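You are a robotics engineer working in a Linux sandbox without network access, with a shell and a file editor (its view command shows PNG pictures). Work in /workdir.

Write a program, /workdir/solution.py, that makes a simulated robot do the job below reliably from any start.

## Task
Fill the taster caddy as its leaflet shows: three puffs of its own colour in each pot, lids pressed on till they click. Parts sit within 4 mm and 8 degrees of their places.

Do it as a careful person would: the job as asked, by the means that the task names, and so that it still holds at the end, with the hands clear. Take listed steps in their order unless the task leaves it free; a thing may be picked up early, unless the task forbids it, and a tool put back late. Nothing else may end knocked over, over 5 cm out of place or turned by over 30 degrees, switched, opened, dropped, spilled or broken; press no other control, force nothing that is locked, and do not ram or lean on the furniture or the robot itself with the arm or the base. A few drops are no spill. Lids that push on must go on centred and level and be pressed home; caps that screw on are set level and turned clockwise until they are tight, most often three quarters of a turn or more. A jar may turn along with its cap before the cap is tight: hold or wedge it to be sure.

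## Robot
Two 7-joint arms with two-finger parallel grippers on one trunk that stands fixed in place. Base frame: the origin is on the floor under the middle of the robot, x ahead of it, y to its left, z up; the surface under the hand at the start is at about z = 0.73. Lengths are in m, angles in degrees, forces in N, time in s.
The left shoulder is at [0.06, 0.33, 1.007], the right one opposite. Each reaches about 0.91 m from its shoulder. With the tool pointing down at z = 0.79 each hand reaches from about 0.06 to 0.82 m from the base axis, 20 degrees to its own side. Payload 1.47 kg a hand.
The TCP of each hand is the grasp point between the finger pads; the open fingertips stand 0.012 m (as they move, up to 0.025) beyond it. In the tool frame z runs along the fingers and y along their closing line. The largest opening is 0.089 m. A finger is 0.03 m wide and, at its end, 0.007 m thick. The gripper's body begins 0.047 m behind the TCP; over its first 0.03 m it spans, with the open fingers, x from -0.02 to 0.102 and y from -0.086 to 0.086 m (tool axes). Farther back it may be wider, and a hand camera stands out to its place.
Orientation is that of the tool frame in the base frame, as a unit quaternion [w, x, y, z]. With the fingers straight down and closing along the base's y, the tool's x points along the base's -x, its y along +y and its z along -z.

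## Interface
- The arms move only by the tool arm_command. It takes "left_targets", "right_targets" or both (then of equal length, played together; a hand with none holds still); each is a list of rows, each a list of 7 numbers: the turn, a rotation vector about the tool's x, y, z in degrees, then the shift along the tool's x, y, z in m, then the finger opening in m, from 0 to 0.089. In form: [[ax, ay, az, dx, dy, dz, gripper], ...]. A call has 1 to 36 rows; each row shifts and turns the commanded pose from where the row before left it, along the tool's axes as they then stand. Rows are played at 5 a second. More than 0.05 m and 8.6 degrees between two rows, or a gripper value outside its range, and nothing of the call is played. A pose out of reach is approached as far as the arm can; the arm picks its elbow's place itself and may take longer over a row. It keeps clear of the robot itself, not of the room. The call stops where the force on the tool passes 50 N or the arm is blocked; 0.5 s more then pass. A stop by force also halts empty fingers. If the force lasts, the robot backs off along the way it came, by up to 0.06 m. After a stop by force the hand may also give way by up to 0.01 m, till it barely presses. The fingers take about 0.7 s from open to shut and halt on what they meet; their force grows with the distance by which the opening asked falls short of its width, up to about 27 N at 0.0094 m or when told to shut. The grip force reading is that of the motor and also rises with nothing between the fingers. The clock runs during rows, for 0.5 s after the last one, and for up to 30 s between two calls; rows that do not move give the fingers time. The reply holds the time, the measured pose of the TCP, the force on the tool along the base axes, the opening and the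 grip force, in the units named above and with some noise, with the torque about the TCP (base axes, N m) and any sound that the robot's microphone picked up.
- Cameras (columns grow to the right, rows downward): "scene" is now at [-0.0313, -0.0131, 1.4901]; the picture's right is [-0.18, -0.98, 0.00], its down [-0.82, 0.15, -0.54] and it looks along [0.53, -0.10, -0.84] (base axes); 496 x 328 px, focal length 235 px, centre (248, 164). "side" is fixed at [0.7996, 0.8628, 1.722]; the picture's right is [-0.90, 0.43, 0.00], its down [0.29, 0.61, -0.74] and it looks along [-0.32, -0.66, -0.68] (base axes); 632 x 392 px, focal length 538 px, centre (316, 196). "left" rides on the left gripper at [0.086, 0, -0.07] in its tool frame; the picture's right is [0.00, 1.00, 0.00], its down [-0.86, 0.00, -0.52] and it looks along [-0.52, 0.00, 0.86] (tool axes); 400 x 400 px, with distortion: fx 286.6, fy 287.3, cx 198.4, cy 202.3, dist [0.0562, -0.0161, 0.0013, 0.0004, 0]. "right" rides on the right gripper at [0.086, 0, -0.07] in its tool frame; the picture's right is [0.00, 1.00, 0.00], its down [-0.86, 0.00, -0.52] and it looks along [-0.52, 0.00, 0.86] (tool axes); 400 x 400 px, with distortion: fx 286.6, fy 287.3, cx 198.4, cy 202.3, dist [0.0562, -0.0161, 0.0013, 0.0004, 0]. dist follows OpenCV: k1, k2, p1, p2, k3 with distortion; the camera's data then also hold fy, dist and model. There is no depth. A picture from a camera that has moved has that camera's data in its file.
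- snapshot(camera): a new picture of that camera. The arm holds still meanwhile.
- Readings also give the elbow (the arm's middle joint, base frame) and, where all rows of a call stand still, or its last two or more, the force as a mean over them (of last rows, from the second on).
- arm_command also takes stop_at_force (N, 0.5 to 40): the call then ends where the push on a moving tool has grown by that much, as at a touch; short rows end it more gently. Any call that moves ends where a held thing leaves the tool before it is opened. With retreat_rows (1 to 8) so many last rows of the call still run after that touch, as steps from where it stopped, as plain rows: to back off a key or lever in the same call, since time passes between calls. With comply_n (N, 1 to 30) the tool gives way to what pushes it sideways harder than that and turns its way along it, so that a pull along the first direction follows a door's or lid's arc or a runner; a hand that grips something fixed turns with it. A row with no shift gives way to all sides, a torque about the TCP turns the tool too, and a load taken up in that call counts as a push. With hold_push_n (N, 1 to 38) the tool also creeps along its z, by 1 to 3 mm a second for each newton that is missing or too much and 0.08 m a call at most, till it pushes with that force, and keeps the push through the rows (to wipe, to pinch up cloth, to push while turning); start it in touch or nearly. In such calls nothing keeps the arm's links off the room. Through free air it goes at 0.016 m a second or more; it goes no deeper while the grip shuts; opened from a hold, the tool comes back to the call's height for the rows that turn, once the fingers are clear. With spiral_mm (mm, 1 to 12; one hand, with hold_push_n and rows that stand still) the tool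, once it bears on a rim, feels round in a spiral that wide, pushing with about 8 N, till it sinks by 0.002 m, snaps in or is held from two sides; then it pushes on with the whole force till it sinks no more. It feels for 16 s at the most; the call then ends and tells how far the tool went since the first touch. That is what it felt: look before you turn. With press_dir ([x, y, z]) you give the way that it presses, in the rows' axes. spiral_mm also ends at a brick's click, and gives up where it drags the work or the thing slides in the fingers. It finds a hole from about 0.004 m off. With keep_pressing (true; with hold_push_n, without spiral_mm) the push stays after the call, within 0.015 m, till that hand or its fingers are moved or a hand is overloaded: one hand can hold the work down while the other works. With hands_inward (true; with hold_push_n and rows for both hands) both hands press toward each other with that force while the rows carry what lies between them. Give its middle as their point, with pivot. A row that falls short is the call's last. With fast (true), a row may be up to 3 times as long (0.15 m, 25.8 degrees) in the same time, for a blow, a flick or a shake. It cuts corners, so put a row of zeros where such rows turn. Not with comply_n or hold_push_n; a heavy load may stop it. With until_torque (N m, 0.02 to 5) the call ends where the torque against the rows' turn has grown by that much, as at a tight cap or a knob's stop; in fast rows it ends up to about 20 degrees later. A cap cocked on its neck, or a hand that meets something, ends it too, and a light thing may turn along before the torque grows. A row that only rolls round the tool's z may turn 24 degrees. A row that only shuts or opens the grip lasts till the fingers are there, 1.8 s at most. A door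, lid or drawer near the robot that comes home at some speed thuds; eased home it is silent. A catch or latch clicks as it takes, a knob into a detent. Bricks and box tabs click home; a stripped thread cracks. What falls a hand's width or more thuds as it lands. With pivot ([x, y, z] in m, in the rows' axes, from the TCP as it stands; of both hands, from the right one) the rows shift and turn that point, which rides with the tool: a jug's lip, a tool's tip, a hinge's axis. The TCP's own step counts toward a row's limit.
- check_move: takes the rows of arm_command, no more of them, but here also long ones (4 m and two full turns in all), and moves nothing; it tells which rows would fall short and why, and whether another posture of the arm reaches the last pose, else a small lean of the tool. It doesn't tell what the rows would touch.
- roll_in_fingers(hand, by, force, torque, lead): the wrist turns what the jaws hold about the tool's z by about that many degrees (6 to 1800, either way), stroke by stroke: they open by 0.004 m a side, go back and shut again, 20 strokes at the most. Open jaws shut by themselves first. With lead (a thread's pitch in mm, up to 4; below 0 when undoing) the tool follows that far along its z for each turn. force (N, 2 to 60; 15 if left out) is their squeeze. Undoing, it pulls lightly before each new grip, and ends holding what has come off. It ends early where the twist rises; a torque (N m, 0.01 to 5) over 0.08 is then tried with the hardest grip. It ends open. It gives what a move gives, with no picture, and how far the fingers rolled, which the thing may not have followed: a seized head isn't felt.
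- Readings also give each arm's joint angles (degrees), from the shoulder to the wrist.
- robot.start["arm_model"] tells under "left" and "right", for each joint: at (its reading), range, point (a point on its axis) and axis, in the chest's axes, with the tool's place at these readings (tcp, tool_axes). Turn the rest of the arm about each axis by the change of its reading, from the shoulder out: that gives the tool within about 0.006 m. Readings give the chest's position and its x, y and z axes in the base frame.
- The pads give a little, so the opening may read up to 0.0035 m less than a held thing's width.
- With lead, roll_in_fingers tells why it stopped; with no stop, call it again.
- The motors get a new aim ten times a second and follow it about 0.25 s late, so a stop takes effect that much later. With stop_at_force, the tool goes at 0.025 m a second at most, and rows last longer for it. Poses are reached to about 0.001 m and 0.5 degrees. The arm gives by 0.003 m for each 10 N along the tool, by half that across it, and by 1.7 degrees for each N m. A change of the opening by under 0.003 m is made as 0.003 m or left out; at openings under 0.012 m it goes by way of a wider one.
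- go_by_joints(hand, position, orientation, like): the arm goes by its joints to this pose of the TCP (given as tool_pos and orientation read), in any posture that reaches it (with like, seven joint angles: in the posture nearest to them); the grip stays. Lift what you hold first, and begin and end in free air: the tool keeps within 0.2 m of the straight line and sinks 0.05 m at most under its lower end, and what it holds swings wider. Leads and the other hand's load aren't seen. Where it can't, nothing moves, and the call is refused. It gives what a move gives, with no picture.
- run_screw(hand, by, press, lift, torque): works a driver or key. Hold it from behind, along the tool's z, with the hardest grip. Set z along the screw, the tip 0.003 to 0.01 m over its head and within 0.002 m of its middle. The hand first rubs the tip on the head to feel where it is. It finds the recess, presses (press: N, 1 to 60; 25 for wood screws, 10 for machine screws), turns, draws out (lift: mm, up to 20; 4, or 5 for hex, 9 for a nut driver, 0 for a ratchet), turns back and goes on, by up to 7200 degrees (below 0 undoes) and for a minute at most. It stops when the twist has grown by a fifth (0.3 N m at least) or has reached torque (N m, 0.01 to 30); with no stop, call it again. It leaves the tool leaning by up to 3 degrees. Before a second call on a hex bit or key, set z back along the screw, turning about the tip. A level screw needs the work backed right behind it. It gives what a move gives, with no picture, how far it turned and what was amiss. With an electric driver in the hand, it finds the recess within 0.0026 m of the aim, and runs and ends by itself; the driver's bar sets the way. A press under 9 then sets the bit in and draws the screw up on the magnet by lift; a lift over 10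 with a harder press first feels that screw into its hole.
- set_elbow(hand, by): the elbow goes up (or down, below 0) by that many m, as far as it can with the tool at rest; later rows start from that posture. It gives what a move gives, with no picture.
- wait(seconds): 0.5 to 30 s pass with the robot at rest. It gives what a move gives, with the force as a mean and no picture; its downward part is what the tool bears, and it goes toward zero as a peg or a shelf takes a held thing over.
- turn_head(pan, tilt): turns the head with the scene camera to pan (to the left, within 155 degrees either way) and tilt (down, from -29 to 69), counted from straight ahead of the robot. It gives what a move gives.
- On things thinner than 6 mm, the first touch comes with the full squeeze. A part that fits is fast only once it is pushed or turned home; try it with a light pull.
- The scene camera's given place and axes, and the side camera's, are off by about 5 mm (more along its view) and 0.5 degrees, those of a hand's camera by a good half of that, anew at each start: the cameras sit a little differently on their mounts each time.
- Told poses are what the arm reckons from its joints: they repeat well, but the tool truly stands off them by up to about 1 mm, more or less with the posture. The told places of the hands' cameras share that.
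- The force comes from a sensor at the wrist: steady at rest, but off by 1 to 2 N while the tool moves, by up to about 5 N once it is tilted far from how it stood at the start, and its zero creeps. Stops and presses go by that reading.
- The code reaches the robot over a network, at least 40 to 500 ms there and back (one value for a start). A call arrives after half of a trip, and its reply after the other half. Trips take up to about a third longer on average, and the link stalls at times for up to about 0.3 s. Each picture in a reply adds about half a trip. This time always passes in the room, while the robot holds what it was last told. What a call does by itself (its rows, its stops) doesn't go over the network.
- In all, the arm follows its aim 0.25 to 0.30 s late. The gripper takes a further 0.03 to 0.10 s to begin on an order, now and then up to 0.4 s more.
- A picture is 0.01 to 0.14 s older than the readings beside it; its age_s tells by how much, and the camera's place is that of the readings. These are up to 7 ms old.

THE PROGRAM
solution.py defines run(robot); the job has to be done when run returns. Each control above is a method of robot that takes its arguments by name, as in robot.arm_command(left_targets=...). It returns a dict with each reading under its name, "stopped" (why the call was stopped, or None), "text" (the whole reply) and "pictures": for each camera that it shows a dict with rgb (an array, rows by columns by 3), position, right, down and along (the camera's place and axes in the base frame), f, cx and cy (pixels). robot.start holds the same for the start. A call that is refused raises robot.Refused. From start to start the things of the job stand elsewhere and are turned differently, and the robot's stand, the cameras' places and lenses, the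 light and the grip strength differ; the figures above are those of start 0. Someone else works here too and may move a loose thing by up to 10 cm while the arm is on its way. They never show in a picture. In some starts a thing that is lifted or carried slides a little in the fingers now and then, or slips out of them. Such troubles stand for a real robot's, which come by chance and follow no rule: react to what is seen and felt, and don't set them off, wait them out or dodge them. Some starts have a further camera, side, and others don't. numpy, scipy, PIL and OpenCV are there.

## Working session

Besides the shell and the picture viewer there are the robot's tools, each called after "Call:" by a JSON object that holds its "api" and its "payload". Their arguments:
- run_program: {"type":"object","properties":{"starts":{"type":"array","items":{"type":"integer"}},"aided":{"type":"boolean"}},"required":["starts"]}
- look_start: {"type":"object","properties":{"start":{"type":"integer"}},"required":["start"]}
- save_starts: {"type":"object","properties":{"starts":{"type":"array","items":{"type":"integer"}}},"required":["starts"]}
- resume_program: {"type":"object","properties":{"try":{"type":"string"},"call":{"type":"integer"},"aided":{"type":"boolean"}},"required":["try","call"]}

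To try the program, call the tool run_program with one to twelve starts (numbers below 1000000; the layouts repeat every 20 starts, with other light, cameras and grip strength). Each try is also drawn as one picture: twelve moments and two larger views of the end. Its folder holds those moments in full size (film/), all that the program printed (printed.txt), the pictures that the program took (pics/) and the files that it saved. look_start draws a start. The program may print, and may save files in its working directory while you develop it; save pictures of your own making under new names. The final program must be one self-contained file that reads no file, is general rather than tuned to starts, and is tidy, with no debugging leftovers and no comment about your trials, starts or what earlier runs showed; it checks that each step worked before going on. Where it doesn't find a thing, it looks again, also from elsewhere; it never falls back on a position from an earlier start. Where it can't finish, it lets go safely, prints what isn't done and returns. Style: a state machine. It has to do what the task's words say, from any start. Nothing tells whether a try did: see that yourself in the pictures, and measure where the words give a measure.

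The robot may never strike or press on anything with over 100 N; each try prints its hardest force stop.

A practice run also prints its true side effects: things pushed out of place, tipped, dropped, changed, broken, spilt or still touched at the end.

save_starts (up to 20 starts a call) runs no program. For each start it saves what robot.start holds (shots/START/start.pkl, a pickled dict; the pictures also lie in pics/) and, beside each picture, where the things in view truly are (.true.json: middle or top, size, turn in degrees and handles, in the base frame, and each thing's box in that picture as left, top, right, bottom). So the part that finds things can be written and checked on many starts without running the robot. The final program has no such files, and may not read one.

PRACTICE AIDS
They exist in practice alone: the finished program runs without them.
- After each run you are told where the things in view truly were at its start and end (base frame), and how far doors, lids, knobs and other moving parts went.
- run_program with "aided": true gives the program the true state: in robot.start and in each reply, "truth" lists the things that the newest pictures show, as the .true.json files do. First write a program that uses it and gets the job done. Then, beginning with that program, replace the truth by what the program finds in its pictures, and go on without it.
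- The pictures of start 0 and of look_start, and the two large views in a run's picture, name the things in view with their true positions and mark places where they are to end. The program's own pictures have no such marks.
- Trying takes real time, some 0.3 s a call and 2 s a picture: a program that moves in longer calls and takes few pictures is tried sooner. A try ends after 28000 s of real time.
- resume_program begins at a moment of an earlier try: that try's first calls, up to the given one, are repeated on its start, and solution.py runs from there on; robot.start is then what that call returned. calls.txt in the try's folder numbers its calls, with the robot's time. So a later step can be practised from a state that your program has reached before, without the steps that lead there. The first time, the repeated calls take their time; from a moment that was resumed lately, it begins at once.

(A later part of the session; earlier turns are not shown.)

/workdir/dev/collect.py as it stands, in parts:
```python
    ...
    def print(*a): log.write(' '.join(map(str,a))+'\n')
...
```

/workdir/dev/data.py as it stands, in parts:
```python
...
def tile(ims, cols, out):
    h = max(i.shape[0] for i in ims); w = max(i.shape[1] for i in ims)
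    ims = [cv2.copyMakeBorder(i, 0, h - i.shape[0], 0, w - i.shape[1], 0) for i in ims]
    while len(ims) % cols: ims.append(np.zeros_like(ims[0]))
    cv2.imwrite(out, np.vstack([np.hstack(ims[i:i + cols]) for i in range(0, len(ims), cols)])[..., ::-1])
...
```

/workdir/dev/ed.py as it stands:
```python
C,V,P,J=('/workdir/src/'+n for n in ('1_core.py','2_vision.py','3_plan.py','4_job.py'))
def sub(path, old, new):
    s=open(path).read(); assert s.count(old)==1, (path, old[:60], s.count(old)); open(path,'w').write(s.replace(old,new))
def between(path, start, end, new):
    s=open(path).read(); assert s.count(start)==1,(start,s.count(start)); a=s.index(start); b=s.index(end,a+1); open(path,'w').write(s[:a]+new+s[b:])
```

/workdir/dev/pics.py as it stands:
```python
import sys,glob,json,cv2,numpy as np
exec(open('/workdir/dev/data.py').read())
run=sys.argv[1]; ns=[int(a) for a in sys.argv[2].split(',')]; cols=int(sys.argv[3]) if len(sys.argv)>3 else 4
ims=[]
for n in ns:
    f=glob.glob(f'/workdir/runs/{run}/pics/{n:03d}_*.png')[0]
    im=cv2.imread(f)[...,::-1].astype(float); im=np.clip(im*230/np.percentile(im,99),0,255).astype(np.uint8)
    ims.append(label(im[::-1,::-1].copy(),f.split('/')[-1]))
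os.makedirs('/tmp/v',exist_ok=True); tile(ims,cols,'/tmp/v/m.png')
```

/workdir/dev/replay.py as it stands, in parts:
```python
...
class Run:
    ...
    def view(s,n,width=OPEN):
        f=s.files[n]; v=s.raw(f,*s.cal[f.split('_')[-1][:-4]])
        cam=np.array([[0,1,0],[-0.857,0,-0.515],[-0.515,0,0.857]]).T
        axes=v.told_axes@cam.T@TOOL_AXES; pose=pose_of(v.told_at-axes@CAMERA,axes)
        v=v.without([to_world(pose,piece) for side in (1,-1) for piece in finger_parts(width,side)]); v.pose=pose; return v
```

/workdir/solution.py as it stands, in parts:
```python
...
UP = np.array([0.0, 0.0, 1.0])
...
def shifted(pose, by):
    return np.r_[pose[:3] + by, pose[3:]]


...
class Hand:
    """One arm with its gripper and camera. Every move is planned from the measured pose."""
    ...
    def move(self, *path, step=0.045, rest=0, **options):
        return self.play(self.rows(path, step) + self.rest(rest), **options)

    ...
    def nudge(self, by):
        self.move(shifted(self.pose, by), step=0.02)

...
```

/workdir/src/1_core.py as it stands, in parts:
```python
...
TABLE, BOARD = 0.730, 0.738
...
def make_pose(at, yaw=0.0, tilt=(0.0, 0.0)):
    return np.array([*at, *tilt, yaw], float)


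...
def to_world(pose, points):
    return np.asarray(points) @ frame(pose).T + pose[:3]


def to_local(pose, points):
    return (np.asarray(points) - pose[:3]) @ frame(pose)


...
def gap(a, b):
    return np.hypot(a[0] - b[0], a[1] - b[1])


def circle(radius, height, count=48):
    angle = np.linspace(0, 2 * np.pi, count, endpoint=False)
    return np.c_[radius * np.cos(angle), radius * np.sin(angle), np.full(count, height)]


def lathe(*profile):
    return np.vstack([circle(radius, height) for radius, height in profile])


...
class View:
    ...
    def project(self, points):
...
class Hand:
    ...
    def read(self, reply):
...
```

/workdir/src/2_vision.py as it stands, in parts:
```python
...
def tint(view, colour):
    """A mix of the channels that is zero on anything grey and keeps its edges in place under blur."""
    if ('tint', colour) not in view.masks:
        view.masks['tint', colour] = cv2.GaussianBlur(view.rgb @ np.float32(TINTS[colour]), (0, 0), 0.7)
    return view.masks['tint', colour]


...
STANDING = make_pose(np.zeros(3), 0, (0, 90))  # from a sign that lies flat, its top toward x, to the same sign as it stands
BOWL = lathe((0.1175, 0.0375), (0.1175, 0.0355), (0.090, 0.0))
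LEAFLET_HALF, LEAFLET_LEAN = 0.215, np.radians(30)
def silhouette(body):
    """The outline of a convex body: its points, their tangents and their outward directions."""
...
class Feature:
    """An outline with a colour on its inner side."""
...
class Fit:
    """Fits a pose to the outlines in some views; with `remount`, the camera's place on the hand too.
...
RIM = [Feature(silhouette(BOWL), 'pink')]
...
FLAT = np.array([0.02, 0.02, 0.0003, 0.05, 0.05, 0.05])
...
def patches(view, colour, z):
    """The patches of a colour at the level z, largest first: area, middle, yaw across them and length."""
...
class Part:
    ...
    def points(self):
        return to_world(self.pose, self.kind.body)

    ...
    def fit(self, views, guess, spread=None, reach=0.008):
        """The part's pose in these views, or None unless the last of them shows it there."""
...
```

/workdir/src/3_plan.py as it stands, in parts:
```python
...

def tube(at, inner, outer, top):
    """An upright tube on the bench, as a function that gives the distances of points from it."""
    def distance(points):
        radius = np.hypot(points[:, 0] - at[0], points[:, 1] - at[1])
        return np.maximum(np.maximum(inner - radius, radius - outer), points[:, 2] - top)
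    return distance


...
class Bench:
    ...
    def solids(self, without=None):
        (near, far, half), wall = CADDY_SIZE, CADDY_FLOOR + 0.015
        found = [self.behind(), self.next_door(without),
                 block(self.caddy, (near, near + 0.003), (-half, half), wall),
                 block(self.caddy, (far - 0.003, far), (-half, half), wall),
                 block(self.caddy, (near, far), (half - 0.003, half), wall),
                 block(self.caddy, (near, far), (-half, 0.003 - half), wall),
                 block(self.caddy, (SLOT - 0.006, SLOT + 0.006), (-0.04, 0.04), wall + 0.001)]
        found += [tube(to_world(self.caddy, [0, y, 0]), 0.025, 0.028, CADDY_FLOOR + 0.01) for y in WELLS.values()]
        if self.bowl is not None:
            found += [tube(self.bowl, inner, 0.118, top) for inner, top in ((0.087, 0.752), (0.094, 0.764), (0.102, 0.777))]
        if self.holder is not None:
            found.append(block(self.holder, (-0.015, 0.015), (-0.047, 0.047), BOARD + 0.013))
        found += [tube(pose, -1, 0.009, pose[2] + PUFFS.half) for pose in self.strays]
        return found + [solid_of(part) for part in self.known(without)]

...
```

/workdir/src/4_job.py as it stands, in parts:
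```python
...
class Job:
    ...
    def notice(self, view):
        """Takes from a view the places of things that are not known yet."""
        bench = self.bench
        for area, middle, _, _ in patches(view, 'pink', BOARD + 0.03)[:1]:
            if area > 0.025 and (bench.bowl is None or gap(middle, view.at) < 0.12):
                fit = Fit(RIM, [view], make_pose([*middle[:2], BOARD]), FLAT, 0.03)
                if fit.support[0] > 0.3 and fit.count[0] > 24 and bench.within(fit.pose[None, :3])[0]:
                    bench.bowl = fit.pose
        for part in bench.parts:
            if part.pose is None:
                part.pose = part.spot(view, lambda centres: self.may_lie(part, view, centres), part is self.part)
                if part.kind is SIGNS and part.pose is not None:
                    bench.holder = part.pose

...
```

View /tmp/v/m.png

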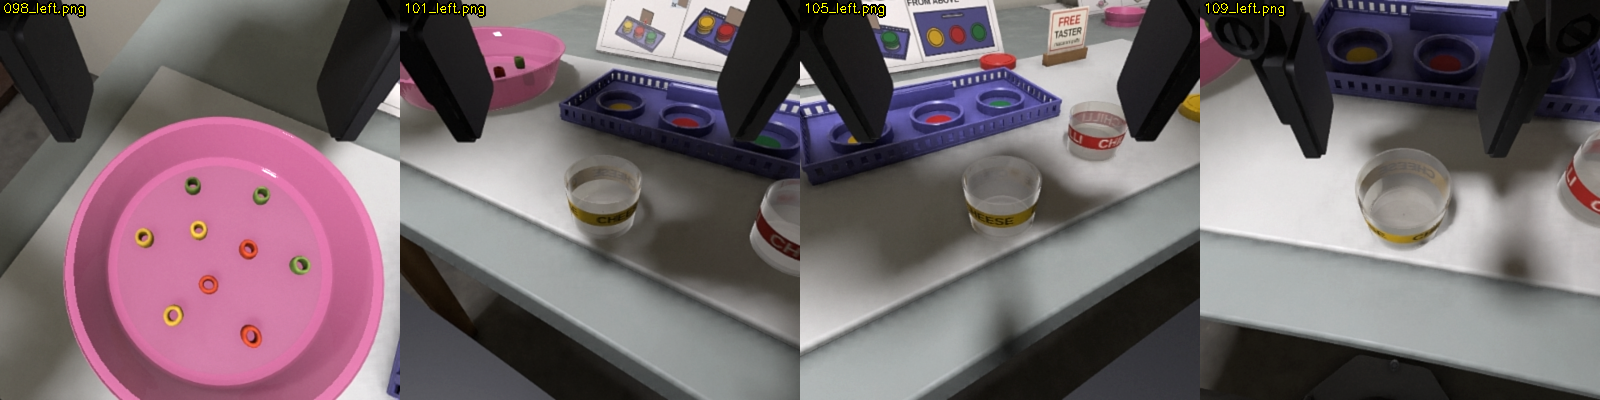

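```bash
cd /workdir; cat > /tmp/t2.py <<'E'
exec(open('dev/replay.py').read())
from scipy.optimize import least_squares
def bowl(r,h,rf): return lathe((r,h),(r,h-0.002),(rf,0.0))
import pickle
out={}
for name in ['034_start113','034_start112','034_start115','034_start117','034_start120','034_start122']:
    R=Run(name); vs=[]
    for n in sorted(R.files)[10:]:
        v=R.view(n)
        p=patches(v,'pink',BOARD+0.03)[:1]
        if p and p[0][0]>0.025 and gap(p[0][1],v.at)<0.3 and v.at[2]>0.84: vs.append((n,v,p[0][1]))
        if len(vs)>=12: break
    c=np.median([m for _,_,m in vs],0)
    # edge pixels
    data=[]
    pose=Fit(RIM,[v for _,v,_ in vs],make_pose([*c[:2],BOARD]),FLAT,0.03).pose
    best=[]
    for r in (0.113,0.114,0.115,0.116,0.117,0.118):
        row=[]
        for h in (0.036,0.038,0.040,0.042,0.044):
            f=Fit([Feature(silhouette(bowl(r,h,0.09)),'pink')],[v for _,v,_ in vs],pose,FLAT,0.006)
            row.append(f.support.mean()); best.append((f.support.mean(),r,h,((f.pose-R.caddy)[:2]*1e3).round(1)))
        print(r,np.round(row,2))
    print(name,len(vs),max(best,key=lambda b:b[0]))
E
python3 /tmp/t2.py
```

```text
0.113 [0.09 0.12 0.72 0.72 0.71]
0.114 [0.09 0.32 0.73 0.74 0.74]
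0.115 [0.15 0.27 0.5  0.5  0.25]
0.116 [0.22 0.29 0.35 0.25 0.19]
0.117 [0.2  0.28 0.3  0.18 0.16]
0.118 [0.23 0.29 0.18 0.15 0.14]
034_start113 12 (np.float64(0.7418452726923097), 0.114, 0.042, array([-18.9, 275.3]))
0.113 [0.05 0.05 0.14 0.31 0.57]
0.114 [0.11 0.14 0.34 0.69 0.71]
0.115 [0.13 0.16 0.45 0.61 0.42]
0.116 [0.15 0.23 0.41 0.39 0.12]
0.117 [0.16 0.25 0.38 0.26 0.1 ]
0.118 [0.19 0.27 0.27 0.13 0.09]
034_start112 12 (np.float64(0.7059860932519078), 0.114, 0.044, array([-17.7, 275.3]))
0.113 [0.06 0.08 0.17 0.6  0.64]
0.114 [0.09 0.13 0.65 0.75 0.69]
0.115 [0.11 0.23 0.6  0.59 0.21]
0.116 [0.17 0.26 0.51 0.41 0.13]
0.117 [0.19 0.39 0.36 0.16 0.11]
0.118 [0.28 0.36 0.27 0.12 0.1 ]
034_start115 11 (np.float64(0.745628414531152), 0.114, 0.042, array([-18.5, 275.3]))
0.113 [0.05 0.08 0.15 0.61 0.64]
0.114 [0.04 0.08 0.62 0.72 0.72]
0.115 [0.06 0.16 0.39 0.56 0.27]
0.116 [0.12 0.25 0.39 0.31 0.14]
0.117 [0.15 0.26 0.26 0.14 0.12]
0.118 [0.22 0.27 0.23 0.11 0.11]
034_start117 12 (np.float64(0.7225448758928016), 0.114, 0.044, array([-17.8, 274.7]))
0.113 [0.15 0.13 0.24 0.65 0.67]
0.114 [0.1  0.19 0.74 0.74 0.72]
0.115 [0.15 0.29 0.63 0.6  0.15]
0.116 [0.17 0.39 0.49 0.25 0.11]
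0.117 [0.2  0.42 0.42 0.15 0.11]
0.118 [0.3  0.35 0.21 0.13 0.1 ]
034_start120 10 (np.float64(0.7424843278974634), 0.114, 0.042, array([-18.5, 275.5]))
0.113 [0.1  0.12 0.27 0.6  0.55]
0.114 [0.1  0.26 0.7  0.72 0.62]
0.115 [0.18 0.42 0.64 0.6  0.23]
0.116 [0.3  0.43 0.5  0.24 0.14]
0.117 [0.34 0.39 0.28 0.17 0.12]
0.118 [0.32 0.3  0.23 0.13 0.11]
034_start122 12 (np.float64(0.7199700143362114), 0.114, 0.042, array([-19.1, 274.5]))
```

```bash
cd /workdir; cat > /tmp/t3.py <<'E'
exec(open('dev/replay.py').read())
def bowl(r,h,t,rf): return lathe((r,h),(r,h-t),(rf,0.0))
D=[]
for name in ['034_start113','034_start112','034_start115','034_start117','034_start120','034_start122']:
    R=Run(name); vs=[]
    for n in sorted(R.files)[10:]:
        if n>110: break
        v=R.view(n)
        p=patches(v,'pink',BOARD+0.03)[:1]
        if p and p[0][0]>0.025: vs.append((n,v,p[0][1]))
    D.append((R,vs))
def score(*q):
    F=[Feature(silhouette(bowl(*q)),'pink')]
    s=[]
    for R,vs in D:
        f=Fit(F,[v for _,v,_ in vs],make_pose([*to_world(R.caddy,[-0.0185,0.275,0])[:2],BOARD]),FLAT,0.005)
        s+=list(f.support)
    return np.mean(s)
q=[0.114,0.042,0.002,0.09]
for it in range(2):
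  for i,vals in enumerate([(0.113,0.1135,0.114,0.1145,0.115),(0.040,0.041,0.042,0.043,0.044),(0.001,0.002,0.003,0.004),(0.084,0.087,0.09,0.093,0.096,0.099)]):
    sc=[score(*(q[:i]+[a]+q[i+1:])) for a in vals]; q[i]=vals[int(np.argmax(sc))]; print(vals,np.round(sc,3))
print(q)
F=[Feature(silhouette(bowl(*q)),'pink')]
for R,vs in D:
    for n,v,m in vs:
        f=Fit(F,[v],make_pose([*m[:2],BOARD]),FLAT,0.03); print(n,'gap',round(gap(m,v.at),2),(to_local(R.caddy,f.pose[:3])[:2]*1e3).round(1),f.support.round(2),f.count)
    print()
E
python3 /tmp/t3.py
```

```text
(0.113, 0.1135, 0.114, 0.1145, 0.115) [0.647 0.743 0.736 0.662 0.554]
(0.04, 0.041, 0.042, 0.043, 0.044) [0.447 0.572 0.743 0.77  0.775]
(0.001, 0.002, 0.003, 0.004) [0.773 0.775 0.772 0.768]
(0.084, 0.087, 0.09, 0.093, 0.096, 0.099) [0.721 0.719 0.775 0.708 0.639 0.609]
(0.113, 0.1135, 0.114, 0.1145, 0.115) [0.792 0.775 0.697 0.582 0.492]
(0.04, 0.041, 0.042, 0.043, 0.044) [0.387 0.47  0.647 0.766 0.792]
(0.001, 0.002, 0.003, 0.004) [0.776 0.792 0.794 0.788]
(0.084, 0.087, 0.09, 0.093, 0.096, 0.099) [0.747 0.741 0.794 0.733 0.658 0.631]
[0.113, 0.044, 0.003, 0.09]
61 gap 0.55 [-27.3 286.1] [0.84] [62.]
66 gap 0.21 [-21.7 274.4] [1.] [90.]
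70 gap 0.39 [-23.1 274.3] [0.83] [75.]
74 gap 0.2 [-21.1 274.2] [1.] [58.]
77 gap 0.3 [-22.7 273.8] [1.] [65.]
98 gap 0.06 [-21.3 274.9] [1.] [69.]
101 gap 0.45 [ 27.8 243.1] [0.09] [5.]

57 gap 0.56 [-17.7 275.8] [0.54] [44.]
69 gap 0.06 [-17.4 275.6] [1.] [68.]

56 gap 0.39 [-17.8 275.7] [0.69] [47.]
68 gap 0.06 [-17.9 275.4] [1.] [66.]
72 gap 0.48 [ 35.7 242.6] [0.1] [6.]

57 gap 0.65 [-19.3 280.2] [0.67] [60.]
71 gap 0.06 [-17.3 275. ] [1.] [66.]

62 gap 0.54 [-22.6 280.3] [0.86] [60.]
75 gap 0.06 [-19.4 275.6] [1.] [69.]

54 gap 0.93 [-21.3 279.3] [0.72] [65.]
59 gap 0.22 [-17.2 273.7] [1.] [90.]
63 gap 0.38 [-16.9 274. ] [0.97] [74.]
66 gap 0.39 [-16.5 274.2] [0.81] [39.]
73 gap 0.33 [-18.1 274.2] [0.94] [49.]
87 gap 0.06 [-17.1 274.9] [1.] [72.]
```

```bash
cd /workdir; cat > /tmp/t4.py <<'E'
exec(open('dev/replay.py').read())
R=Run('034_start113'); F=[Feature(silhouette(lathe((0.113,0.044),(0.113,0.041),(0.09,0))),'pink')]
vs=[R.view(n) for n in (98,66,74)]
pose=Fit(F,vs,make_pose([*to_world(R.caddy,[-0.021,0.275,0])[:2],BOARD]),FLAT,0.01).pose
ims=[]
for v in vs[:2]:
    z=2.4; im=cv2.resize(v.rgb,None,fx=z,fy=z,interpolation=cv2.INTER_CUBIC); g=tint(v,'grey'); im=np.clip((im-40)*1.3,0,255).astype(np.uint8)
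    for (r,h),c in (((0.113,0.044),(0,255,255)),((0.108,0.044),(255,255,0)),((0.087,0.004),(0,255,0)),((0.080,0.004),(0,0,255))):
        for q in (v.project(to_world(pose,circle(r,h,40)))+.5)*z-.5: cv2.circle(im,tuple(int(round(a)) for a in q),2,c,-1)
    ims.append(im[::-1,::-1][200:].copy())
tile(ims,2,'/tmp/v/m.png')
E
python3 /tmp/t4.py
```

```text
(no output)
```

View /tmp/v/m.png

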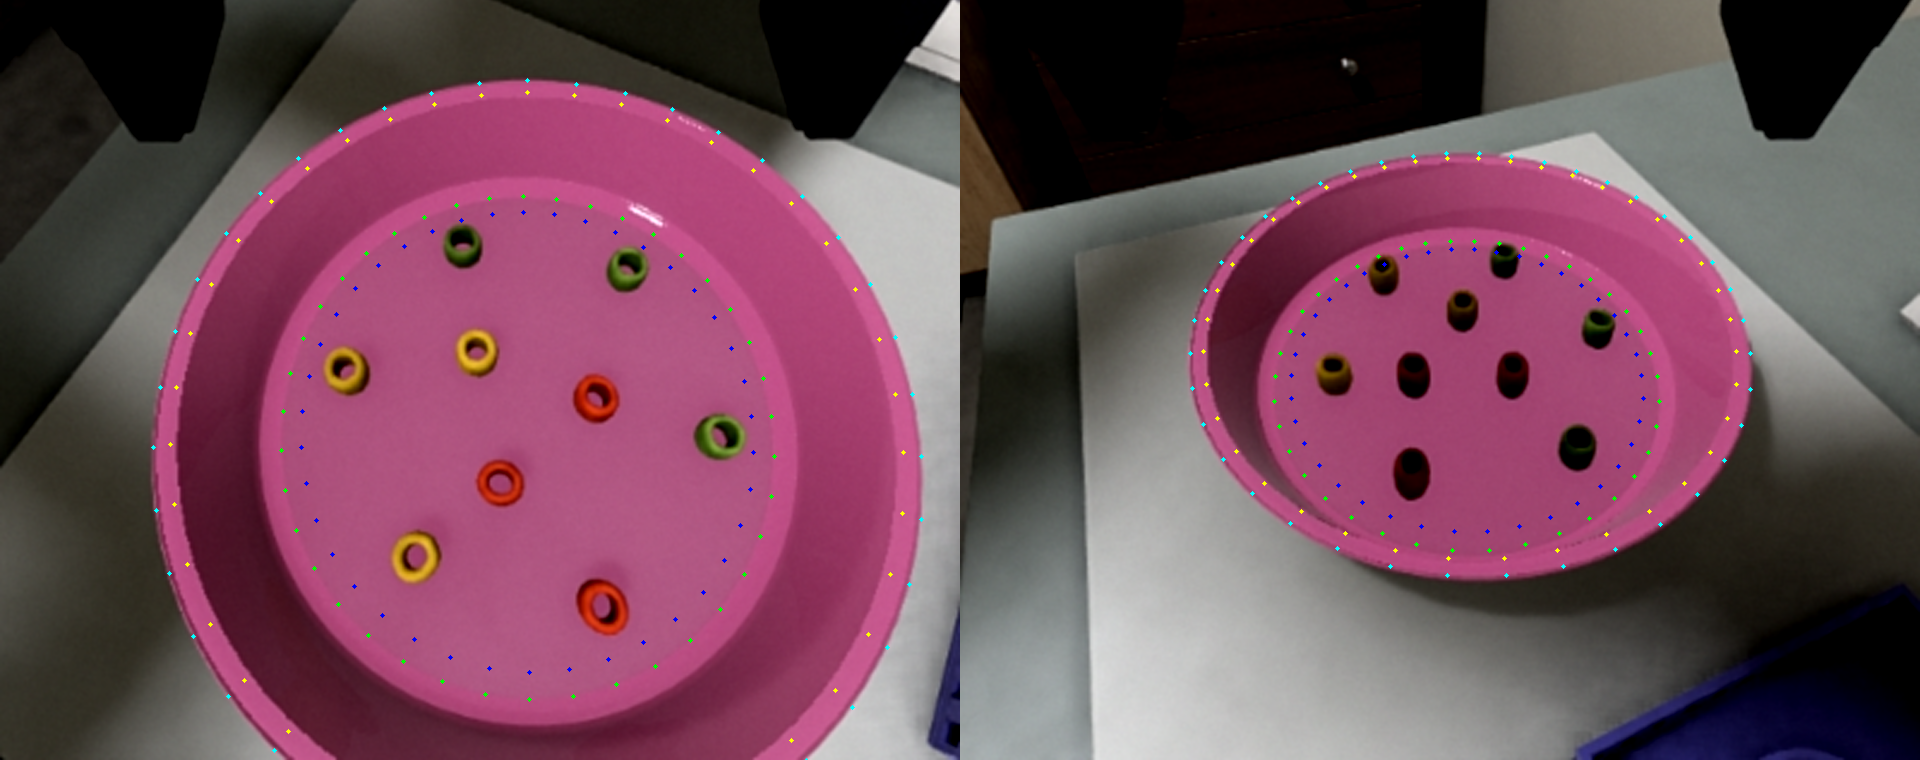

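```bash
cd /workdir; cat > /tmp/e.py <<'E'
exec(open('dev/ed.py').read())
sub(V,"BOWL = lathe((0.1175, 0.0375), (0.1175, 0.0355), (0.090, 0.0))","BOWL = lathe((0.113, 0.044), (0.113, 0.041), (0.090, 0.0))")
sub(P,'''def tube(at, inner, outer, top):
    """An upright tube on the bench, as a function that gives the distances of points from it."""
    def distance(points):
        radius = np.hypot(points[:, 0] - at[0], points[:, 1] - at[1])
        return np.maximum(np.maximum(inner - radius, radius - outer), points[:, 2] - top)
''','''def tube(at, inner, outer, top, flare=0.0):
    """An upright tube on the bench, as a function that gives the distances of points from it. Its bore may flare."""
    def distance(points):
        radius, bore = np.hypot(points[:, 0] - at[0], points[:, 1] - at[1]), inner + flare * (points[:, 2] - BOARD)
        return np.maximum(np.maximum(bore - radius, radius - outer), points[:, 2] - top)
''')
sub(P,"found += [tube(self.bowl, inner, 0.118, top) for inner, top in ((0.087, 0.752), (0.094, 0.764), (0.102, 0.777))]","found.append(tube(self.bowl, 0.087, 0.115, BOARD + 0.044, flare=0.4))")
sub(J,"(bench.bowl is None or gap(middle, view.at) < 0.12):","(bench.bowl is None or gap(middle, view.at) < 0.25):")
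sub(J,"if fit.support[0] > 0.3 and fit.count[0] > 24 and","if fit.support[0] > 0.5 and fit.count[0] > 30 and")
E
python3 /tmp/e.py; cat runs/034_start114/printed.txt; ls runs/034_start114/pics/*.png | xargs -n1 basename | tail -42 | tr '\n' ' '; ls runs/034_start114; sed -n 590,720p runs/034_start114/calls.txt | awk '{printf "%s:%s:%s ", $1,$2,substr($4,1,4)}'
```

```text
CARRY, the red pot: the arm does not get to its place
CARRY, the red pot: the arm does not get to its place
CARRY, the red pot: the arm does not get to its place
CARRY, the red pot: the arm does not get to its place
The caddy is filled.
434_left.png 438_left.png 450_left.png 460_left.png 463_left.png 466_left.png 471_left.png 486_left.png 497_left.png 500_left.png 503_left.png 507_left.png 523_left.png 532_left.png 535_left.png 538_left.png 542_left.png 558_left.png 567_left.png 570_left.png 573_left.png 577_left.png 590_left.png 600_left.png 603_left.png 624_right.png 627_right.png 631_right.png 647_right.png 658_right.png 661_right.png 687_right.png 690_right.png 694_right.png 709_right.png 722_right.png 725_right.png 744_right.png 761_right.png 797_right.png 811_left.png 853_left.png calls.txt
film
film.png
pics
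printed.txt
solution.py
590:759.8:arm_ 591:761.6:arm_ 592:762.7:arm_ 593:764.2:arm_ 594:764.4:chec 595:768.4:arm_ 596:768.5:snap 597:768.8:chec 598:770.6:arm_ 599:771.5:arm_ 600:772.4:arm_ 601:773.2:arm_ 602:777.1:arm_ 603:778.4:arm_ 604:779.8:arm_ 605:780.0:chec 606:782.0:arm_ 607:782.1:snap 608:782.3:chec 609:785.8:arm_ 610:785.9:snap 611:787.4:arm_ 612:787.5:chec 613:790.8:arm_ 614:791.7:arm_ 615:792.5:arm_ 616:793.4:arm_ 617:794.3:arm_ 618:796.8:arm_ 619:797.6:arm_ 620:798.5:arm_ 621:799.3:arm_ 622:800.2:arm_ 623:801.6:arm_ 624:803.1:arm_ 625:804.5:arm_ 626:805.4:arm_ 627:806.2:arm_ 628:807.1:arm_ 629:807.9:arm_ 630:808.8:arm_ 631:809.6:arm_ 632:810.9:arm_ 633:811.1:chec 634:814.2:arm_ 635:814.3:snap 636:814.4:chec 637:817.9:arm_ 638:818.0:snap 639:819.6:arm_ 640:819.7:chec 641:822.8:arm_ 642:822.9:snap 643:824.0:arm_ 644:824.9:arm_ 645:825.7:arm_ 646:826.6:arm_ 647:828.8:arm_ 648:829.7:arm_ 649:830.6:arm_ 650:831.4:arm_ 651:832.3:arm_ 652:834.1:arm_ 653:835.2:arm_ 654:836.6:arm_ 655:836.8:chec 656:840.1:arm_ 657:840.2:snap 658:840.4:chec 659:842.2:arm_ 660:843.1:arm_ 661:844.0:arm_ 662:844.8:arm_ 663:845.7:arm_ 664:849.5:arm_ 665:850.8:arm_ 666:852.3:arm_ 667:852.4:chec 668:854.5:arm_ 669:854.6:snap 670:854.8:chec 671:858.5:arm_ 672:858.6:snap 673:860.1:arm_ 674:860.2:chec 675:863.5:arm_ 676:864.4:arm_ 677:865.2:arm_ 678:866.1:arm_ 679:866.9:arm_ 680:869.1:arm_ 681:870.0:arm_ 682:870.9:arm_ 683:871.7:arm_ 684:872.6:arm_ 685:873.4:arm_ 686:874.3:arm_ 687:875.2:arm_ 688:876.4:arm_ 689:876.5:chec 690:879.0:arm_ 691:879.1:snap 692:880.2:arm_ 693:880.3:chec 694:888.2:arm_ 695:889.1:arm_ 696:890.1:arm_ 697:891.0:arm_ 698:891.9:arm_ 699:892.7:arm_ 700:896.0:arm_ 701:896.9:arm_ 702:898.1:arm_ 703:899.2:arm_ 704:900.6:arm_ 705:900.8:chec 706:904.0:arm_ 707:904.1:snap 708:905.1:arm_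 709:906.1:arm_ 710:907.0:arm_ 711:907.9:arm_ 712:910.9:arm_ 713:912.1:arm_ 714:913.0:arm_ 715:915.1:arm_ 716:916.3:arm_ 717:917.2:arm_ 718:919.2:arm_ 719:920.5:arm_ 720:921.3:arm_ 
```

```bash
cd /workdir; cat build.sh; cat > dev/exp6.py <<'E'


def run(robot):
    np.set_printoptions(suppress=True, linewidth=200)
    hand = Hand(robot, 'right'); hand.grip = 0.016
    print('start', hand.pose.round(4), hand.force, hand.joints, hand.width, robot.start.get('heard'))
    idle, pushed = np.zeros(3), np.zeros(3)
    for i in range(13):
        by = np.r_[0.00025 * (hand.force - idle)[:2], -0.0025]
        r = hand.move(shifted(hand.pose, by), step=0.02)
        pushed += by
        print(i, hand.pose.round(4), hand.force, hand.joints, r, repr(hand.heard))
        if 'snap' in hand.heard: break
    hand.nudge(0.012 * UP - pushed); print(hand.pose.round(4), repr(hand.heard))
    hand.nudge(0.06 * UP)
    r = robot.snapshot(camera='right')
    t = r['truth']; t = t['things'] if isinstance(t, dict) else t
    for a in t: print(a['name'], a['centre'], a['tilt'])
E
./build.sh final; cat dev/exp6.py >> solution.py
```

```text
#!/bin/sh
cd /workdir
if [ "$1" = final ]; then cat src/*.py > solution.py; else cat src/*.py dev/hook.py > solution.py; fi
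python3 -c "import ast;ast.parse(open('solution.py').read())" && wc -l solution.py
1696 solution.py
```

Call:
{"api": "resume_program", "payload": {"try": "034_start114", "call": 618, "aided": true}}

```text
start 114: the program ran to its end; ended at 807 s after 11 calls; force stops 0; side effects: none; picture: runs/035_start114/film.png
truly, at the start (base frame, m): cheese pot middle [0.554, -0.421, 0.754], turned 130.0 degrees; cheese puff middle [0.59, 0.357, 0.75], turned 48.0 degrees; cheese puff middle [0.549, 0.305, 0.75], turned -173.0 degrees; cheese puff middle [0.617, 0.319, 0.75], turned 59.0 degrees; chilli pot middle [0.437, -0.32, 0.755], turned 176.0 degrees; chilli puff middle [0.581, 0.292, 0.75], turned 155.0 degrees; chilli puff middle [0.564, 0.247, 0.75], turned 119.0 degrees; chilli puff middle [0.622, 0.275, 0.75], turned -62.0 degrees; seaweed pot middle [0.55, -0.323, 0.756], turned 85.0 degrees; seaweed puff middle [0.651, 0.344, 0.75], turned 173.0 degrees; seaweed puff middle [0.671, 0.284, 0.75], turned 153.0 degrees; seaweed puff middle [0.63, 0.233, 0.75], turned -161.0 degrees; taster sign middle [0.724, -0.23, 0.773], turned -90.0 degrees; yellow pot lid middle [0.454, -0.107, 0.743], turned -102.0 degrees; red pot lid middle [0.713, -0.368, 0.743], turned -166.0 degrees; green pot lid middle [0.633, -0.345, 0.743], turned -90.0 degrees
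truly, at the end (base frame, m): cheese pot middle [0.626, 0.096, 0.76], turned -141.0 degrees; cheese puff middle [0.622, 0.085, 0.753], turned -113.0 degrees; cheese puff middle [0.62, 0.101, 0.754], turned 132.0 degrees; cheese puff middle [0.637, 0.097, 0.753], turned 94.0 degrees; chilli pot middle [0.627, 0.02, 0.76], turned -154.0 degrees; chilli puff middle [0.633, 0.03, 0.754], turned 169.0 degrees; chilli puff middle [0.636, 0.012, 0.754], turned 172.0 degrees; chilli puff middle [0.615, 0.023, 0.753], turned -13.0 degrees; seaweed pot middle [0.626, -0.055, 0.76], turned 111.0 degrees; seaweed puff middle [0.637, -0.051, 0.754], turned 151.0 degrees; seaweed puff middle [0.616, -0.061, 0.754], turned -6.0 degrees; seaweed puff middle [0.621, -0.046, 0.754], turned 87.0 degrees; taster sign middle [0.724, -0.23, 0.773], turned -90.0 degrees; yellow pot lid middle [0.626, 0.096, 0.775], turned -73.0 degrees; red pot lid middle [0.627, 0.02, 0.775], turned -137.0 degrees; green pot lid middle [0.633, -0.345, 0.743], turned -90.0 degrees
start [  0.6267   0.0188   0.808    0.2936   0.1376 -39.7703] [0.8 0.2 2. ] [28.7, 48.7, 4.3, 71.8, -3.3, 59.6, -107.0] 0.0163 None
0 [  0.6271   0.0192   0.8076   0.4014   0.0986 -39.7703] [-0.5 -0.2  5.8] [28.7, 48.9, 4.3, 71.5, -3.3, 59.6, -107.0] None ''
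1 [  0.6275   0.0194   0.8075   0.4014   0.0986 -39.7703] [-0.7 -0.4  8.6] [28.7, 48.9, 4.3, 71.6, -3.4, 59.4, -106.9] None ''
2 [  0.6278   0.0195   0.8072   0.4702  -0.0482 -39.7703] [-1.9 -1.  10.8] [28.6, 49.0, 4.4, 71.5, -3.4, 59.4, -106.9] None ''
3 [  0.6278   0.0197   0.807    0.5386  -0.1954 -39.8781] [-2.8 -1.5 14.6] [28.7, 48.9, 4.3, 71.7, -3.4, 59.2, -106.9] None ''
4 [  0.6277   0.0198   0.8069   0.4605  -0.4109 -39.8781] [-1.4 -0.7 16.1] [28.8, 48.7, 4.3, 72.0, -3.6, 58.8, -106.7] None ''
5 [  0.6278   0.02     0.8068   0.4605  -0.4109 -39.8781] [-2.8 -1.6 19.2] [28.8, 48.8, 4.3, 71.9, -3.6, 58.8, -106.6] None ''
6 [  0.6277   0.02     0.8067   0.5291  -0.5577 -39.8781] [-2.8 -1.2 22.3] [28.7, 48.6, 4.3, 72.3, -3.6, 58.4, -106.6] None ''
7 [  0.6267   0.019    0.8058   0.3816  -0.6265 -39.9858] [-2.8 -1.9 22.4] [28.8, 48.5, 4.2, 72.7, -3.7, 58.2, -106.4] None 'snap'
[  0.6271   0.0188   0.8189   0.1468   0.0686 -39.8781] 'snap'
cheese pot [0.626, 0.096, 0.76] 0
cheese puff [0.622, 0.085, 0.753] 90
cheese puff [0.62, 0.101, 0.754] 180
cheese puff [0.637, 0.097, 0.753] 90
chilli pot [0.627, 0.02, 0.76] 0
chilli puff [0.633, 0.03, 0.754] 180
chilli puff [0.636, 0.012, 0.754] 180
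chilli puff [0.615, 0.023, 0.753] 90
seaweed pot [0.626, -0.055, 0.76] 0
seaweed puff [0.637, -0.051, 0.754] 0
seaweed puff [0.616, -0.061, 0.754] 0
seaweed puff [0.621, -0.046, 0.754] 90
taster sign [0.724, -0.23, 0.773] 2
yellow pot lid [0.626, 0.096, 0.775] 0
red pot lid [0.627, 0.02, 0.775] 0
green pot lid [0.633, -0.345, 0.743] 0
```

```bash
cd /workdir; cat > dev/exp6.py <<'E'


def run(robot):
    np.set_printoptions(suppress=True, linewidth=200)
    hand = Hand(robot, 'right'); hand.grip = 0.016
    print('start', hand.pose.round(4), hand.force, hand.joints, hand.width, robot.start.get('heard'))
    print(robot.start['text'][:600])
    hand.nudge(0.07 * UP); print(hand.pose.round(4), repr(hand.heard))
    r = robot.snapshot(camera='right')
    t = r['truth']; t = t['things'] if isinstance(t, dict) else t
    for a in t: 
        if 'chilli' in a['name'] or 'red' in a['name']: print(a['name'], a['centre'], a['tilt'])
E
./build.sh final; cat dev/exp6.py >> solution.py
```

```text
1696 solution.py
```

Call:
{"api": "resume_program", "payload": {"try": "034_start114", "call": 631, "aided": true}}

```text
start 114: the program ran to its end; ended at 811 s after 2 calls; force stops 0; side effects: none; picture: runs/036_start114/film.png
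truly, at the start (base frame, m): cheese pot middle [0.554, -0.421, 0.754], turned 130.0 degrees; cheese puff middle [0.59, 0.357, 0.75], turned 48.0 degrees; cheese puff middle [0.549, 0.305, 0.75], turned -173.0 degrees; cheese puff middle [0.617, 0.319, 0.75], turned 59.0 degrees; chilli pot middle [0.437, -0.32, 0.755], turned 176.0 degrees; chilli puff middle [0.581, 0.292, 0.75], turned 155.0 degrees; chilli puff middle [0.564, 0.247, 0.75], turned 119.0 degrees; chilli puff middle [0.622, 0.275, 0.75], turned -62.0 degrees; seaweed pot middle [0.55, -0.323, 0.756], turned 85.0 degrees; seaweed puff middle [0.651, 0.344, 0.75], turned 173.0 degrees; seaweed puff middle [0.671, 0.284, 0.75], turned 153.0 degrees; seaweed puff middle [0.63, 0.233, 0.75], turned -161.0 degrees; taster sign middle [0.724, -0.23, 0.773], turned -90.0 degrees; yellow pot lid middle [0.454, -0.107, 0.743], turned -102.0 degrees; red pot lid middle [0.713, -0.368, 0.743], turned -166.0 degrees; green pot lid middle [0.633, -0.345, 0.743], turned -90.0 degrees
truly, at the end (base frame, m): cheese pot middle [0.626, 0.097, 0.76], turned -141.0 degrees; chilli pot middle [0.626, 0.02, 0.76], turned -154.0 degrees; seaweed pot middle [0.626, -0.055, 0.76], turned 111.0 degrees; seaweed puff middle [0.638, -0.05, 0.754], turned 151.0 degrees; seaweed puff middle [0.617, -0.061, 0.754], turned -6.0 degrees; seaweed puff middle [0.621, -0.045, 0.754], turned 87.0 degrees; taster sign middle [0.725, -0.23, 0.773], turned -90.0 degrees; yellow pot lid middle [0.626, 0.097, 0.775], turned -73.0 degrees; red pot lid middle [0.626, 0.02, 0.775], turned -137.0 degrees; green pot lid middle [0.633, -0.345, 0.743], turned -90.0 degrees; taster caddy middle [0.639, 0.02, 0.748], turned -90.0 degrees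; white work board middle [0.608, 0.02, 0.742], turned -90.0 degrees; taster leaflet middle [0.907, 0.005, 0.863], turned -94.0 degrees; shallow pink bowl middle [0.608, 0.295, 0.76], turned -90.0 degrees
start [  0.6285   0.0205   0.8055   0.6242  -0.9609 -40.2403] [-6.2 -4.4 38.6] [28.7, 48.7, 4.4, 72.6, -3.8, 57.8, -106.3] 0.0144 None
clock: 809.3
left_tool_pos: [0.3384, 0.4686, 1.0015]
left_orientation: [0.002, -0.422, 0.907, 0.001]
left_wrist_force: [0.8, -0.1, -1.0]
left_torque: [0.03, 0.12, 0.01]
left_gripper_width: 0.0156
left_finger_force: 0.0
left_joint angles: [16.5, -40.6, -33.6, 140.0, -21.9, 76.4, -135.0]
left_elbow: [-0.0831, 0.4021, 1.258]
right_tool_pos: [0.6285, 0.0205, 0.8055]
right_orientation: [0.006, 0.344, 0.939, 0.008]
right_wrist_force: [-6.2, -4.4, 38.6]
right_torque: [-0.33, 0.47, -0.05]
right_gripper_width: 0.0144
right_finger_force: 2.2
right_joint angles: [28.7, 48.7, 4.4, 72.6, -3.8, 57.8, -106.3
[  0.6226   0.0169   0.8437  -0.0787  -0.2153 -40.1327] ''
chilli pot [0.626, 0.02, 0.76] 0
red pot lid [0.626, 0.02, 0.775] 0
```

```bash
cd /workdir; tail -c 900 runs/036_start114/printed.txt | head -3; sed -n 720,900p runs/034_start114/calls.txt | awk '{printf "%s:%s:%s ", $1,$2,substr($4,1,4)}'; python3 dev/pics.py 034_start114 722,725,744,761,797,811,853 4
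```

```text
start [  0.6285   0.0205   0.8055   0.6242  -0.9609 -40.2403] [-6.2 -4.4 38.6] [28.7, 48.7, 4.4, 72.6, -3.8, 57.8, -106.3] 0.0144 None
clock: 809.3
left_tool_pos: [0.3384, 0.4686, 1.0015]
720:921.3:arm_ 721:922.2:arm_ 722:923.0:arm_ 723:923.9:arm_ 724:925.9:arm_ 725:927.2:arm_ 726:928.0:arm_ 727:929.0:arm_ 728:930.0:arm_ 729:930.9:arm_ 730:932.9:arm_ 731:934.1:arm_ 732:935.0:arm_ 733:935.9:arm_ 734:936.7:arm_ 735:937.6:arm_ 736:941.7:arm_ 737:942.9:arm_ 738:944.6:arm_ 739:944.7:chec 740:952.6:arm_ 741:953.4:arm_ 742:953.5:snap 743:957.9:arm_ 744:959.0:arm_ 745:959.1:chec 746:966.2:arm_ 747:967.2:arm_ 748:970.3:arm_ 749:971.1:arm_ 750:972.0:arm_ 751:972.8:arm_ 752:973.7:arm_ 753:975.2:arm_ 754:976.2:arm_ 755:977.7:arm_ 756:977.8:snap 757:978.0:chec 758:979.7:arm_ 759:980.6:arm_ 760:981.4:arm_ 761:982.3:arm_ 762:983.1:arm_ 763:986.4:arm_ 764:987.6:arm_ 765:988.5:arm_ 766:990.5:arm_ 767:991.8:arm_ 768:992.8:arm_ 769:994.8:arm_ 770:996.0:arm_ 771:996.9:arm_ 772:997.7:arm_ 773:999.6:arm_ 774:1000.9:arm_ 775:1001.8:arm_ 776:1002.6:arm_ 777:1003.5:arm_ 778:1004.5:arm_ 779:1006.3:arm_ 780:1007.6:arm_ 781:1008.5:arm_ 782:1009.4:arm_ 783:1010.2:arm_ 784:1011.1:arm_ 785:1013.1:arm_ 786:1014.3:arm_ 787:1015.3:arm_ 788:1016.2:arm_ 789:1017.1:arm_ 790:1017.9:arm_ 791:1021.8:arm_ 792:1023.1:arm_ 793:1024.8:arm_ 794:1024.9:chec 795:1032.8:arm_ 796:1033.6:arm_ 797:1033.8:snap 798:1037.9:arm_ 
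```

View /tmp/v/m.png

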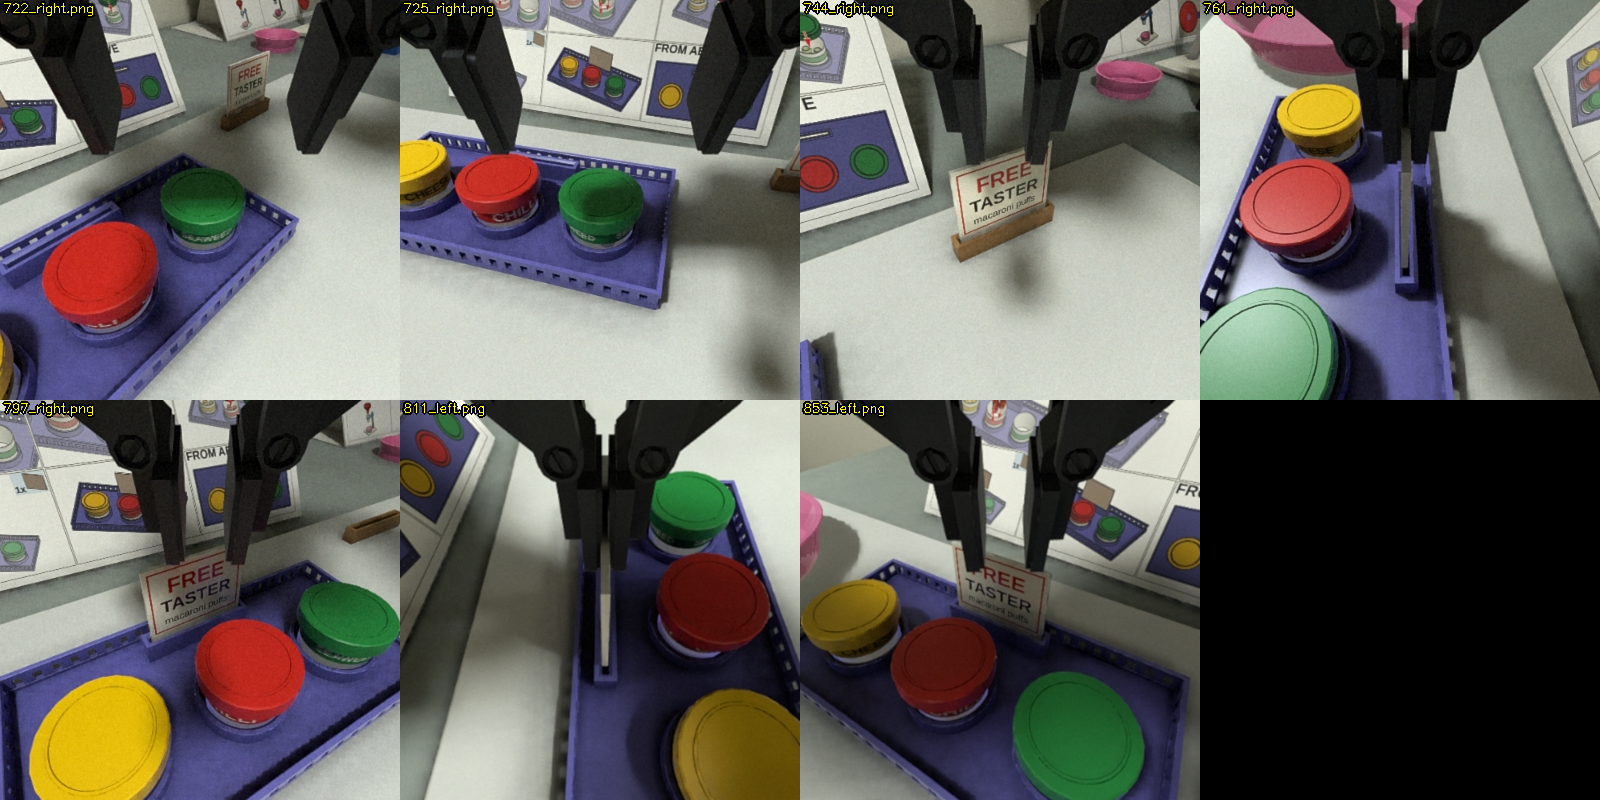

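```bash
cd /workdir; cat > dev/exp6.py <<'E'


def run(robot):
    np.set_printoptions(suppress=True, linewidth=200)
    for side in ('right', 'left'):
        hand = Hand(robot, side)
        print(side, hand.pose.round(4), hand.force, hand.width, robot.start.get('heard'))
        r = robot.snapshot(camera=side)
        t = r['truth']; t = t['things'] if isinstance(t, dict) else t
        for a in t: 
            if 'chilli' in a['name'] or 'lid' in a['name'] or 'sign' in a['name']: print(a['name'], a['centre'], a['tilt'], a.get('turn'))
E
./build.sh final; cat dev/exp6.py >> solution.py
```

```text
1696 solution.py
```

Call:
{"api": "resume_program", "payload": {"try": "034_start114", "call": 707, "aided": true}}

```text
start 114: the program ran to its end; ended at 903 s after 2 calls; force stops 0; side effects: taster sign is still touched; picture: runs/037_start114/film.png
truly, at the start (base frame, m): cheese pot middle [0.554, -0.421, 0.754], turned 130.0 degrees; cheese puff middle [0.59, 0.357, 0.75], turned 48.0 degrees; cheese puff middle [0.549, 0.305, 0.75], turned -173.0 degrees; cheese puff middle [0.617, 0.319, 0.75], turned 59.0 degrees; chilli pot middle [0.437, -0.32, 0.755], turned 176.0 degrees; chilli puff middle [0.581, 0.292, 0.75], turned 155.0 degrees; chilli puff middle [0.564, 0.247, 0.75], turned 119.0 degrees; chilli puff middle [0.622, 0.275, 0.75], turned -62.0 degrees; seaweed pot middle [0.55, -0.323, 0.756], turned 85.0 degrees; seaweed puff middle [0.651, 0.344, 0.75], turned 173.0 degrees; seaweed puff middle [0.671, 0.284, 0.75], turned 153.0 degrees; seaweed puff middle [0.63, 0.233, 0.75], turned -161.0 degrees; taster sign middle [0.724, -0.23, 0.773], turned -90.0 degrees; yellow pot lid middle [0.454, -0.107, 0.743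], turned -102.0 degrees; red pot lid middle [0.713, -0.368, 0.743], turned -166.0 degrees; green pot lid middle [0.633, -0.345, 0.743], turned -90.0 degrees
truly, at the end (base frame, m): cheese pot middle [0.626, 0.097, 0.76], turned -141.0 degrees; chilli pot middle [0.626, 0.02, 0.76], turned -154.0 degrees; taster sign middle [0.677, 0.018, 0.803], turned -91.0 degrees; yellow pot lid middle [0.626, 0.097, 0.775], turned -73.0 degrees; red pot lid middle [0.626, 0.02, 0.775], turned -137.0 degrees; green pot lid middle [0.626, -0.055, 0.777], turned -57.0 degrees; taster caddy middle [0.639, 0.021, 0.748], turned -90.0 degrees; white work board middle [0.608, 0.02, 0.742], turned -90.0 degrees; taster leaflet middle [0.907, 0.005, 0.863], turned -94.0 degrees; shallow pink bowl middle [0.608, 0.295, 0.76], turned -90.0 degrees
right [   0.6782    0.0154    0.8537    5.277     1.0243 -270.6492] [0.5 0.4 0.6] 0.0029 None
chilli pot [0.626, 0.02, 0.76] 0 None
taster sign [0.677, 0.018, 0.803] 1 None
yellow pot lid [0.626, 0.097, 0.775] 0 None
red pot lid [0.626, 0.02, 0.775] 0 None
green pot lid [0.626, -0.055, 0.777] 0 None
left [ 0.3391  0.4689  1.001   0.0485 -0.1038 50.0546] [ 0.6 -0.1 -0.8] 0.0156 None
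chilli pot [0.626, 0.02, 0.76] 0 None
taster sign [0.677, 0.018, 0.803] 1 None
yellow pot lid [0.626, 0.097, 0.775] 0 None
red pot lid [0.626, 0.02, 0.775] 0 None
green pot lid [0.626, -0.055, 0.777] 0 None
```

```bash
cd /workdir; ls runs/034_start114/film; python3 -c "
import cv2
im=cv2.imread('runs/034_start114/film.png'); print(im.shape); h=im.shape[0]
cv2.imwrite('/tmp/v/m.png',im[int(h*0.55):])"
```

```text
00_0s.png
01_37s.png
02_79s.png
03_118s.png
04_169s.png
05_235s.png
06_361s.png
07_501s.png
08_653s.png
09_763s.png
10_891s.png
11_1038s.png
(1000, 1280, 3)
```

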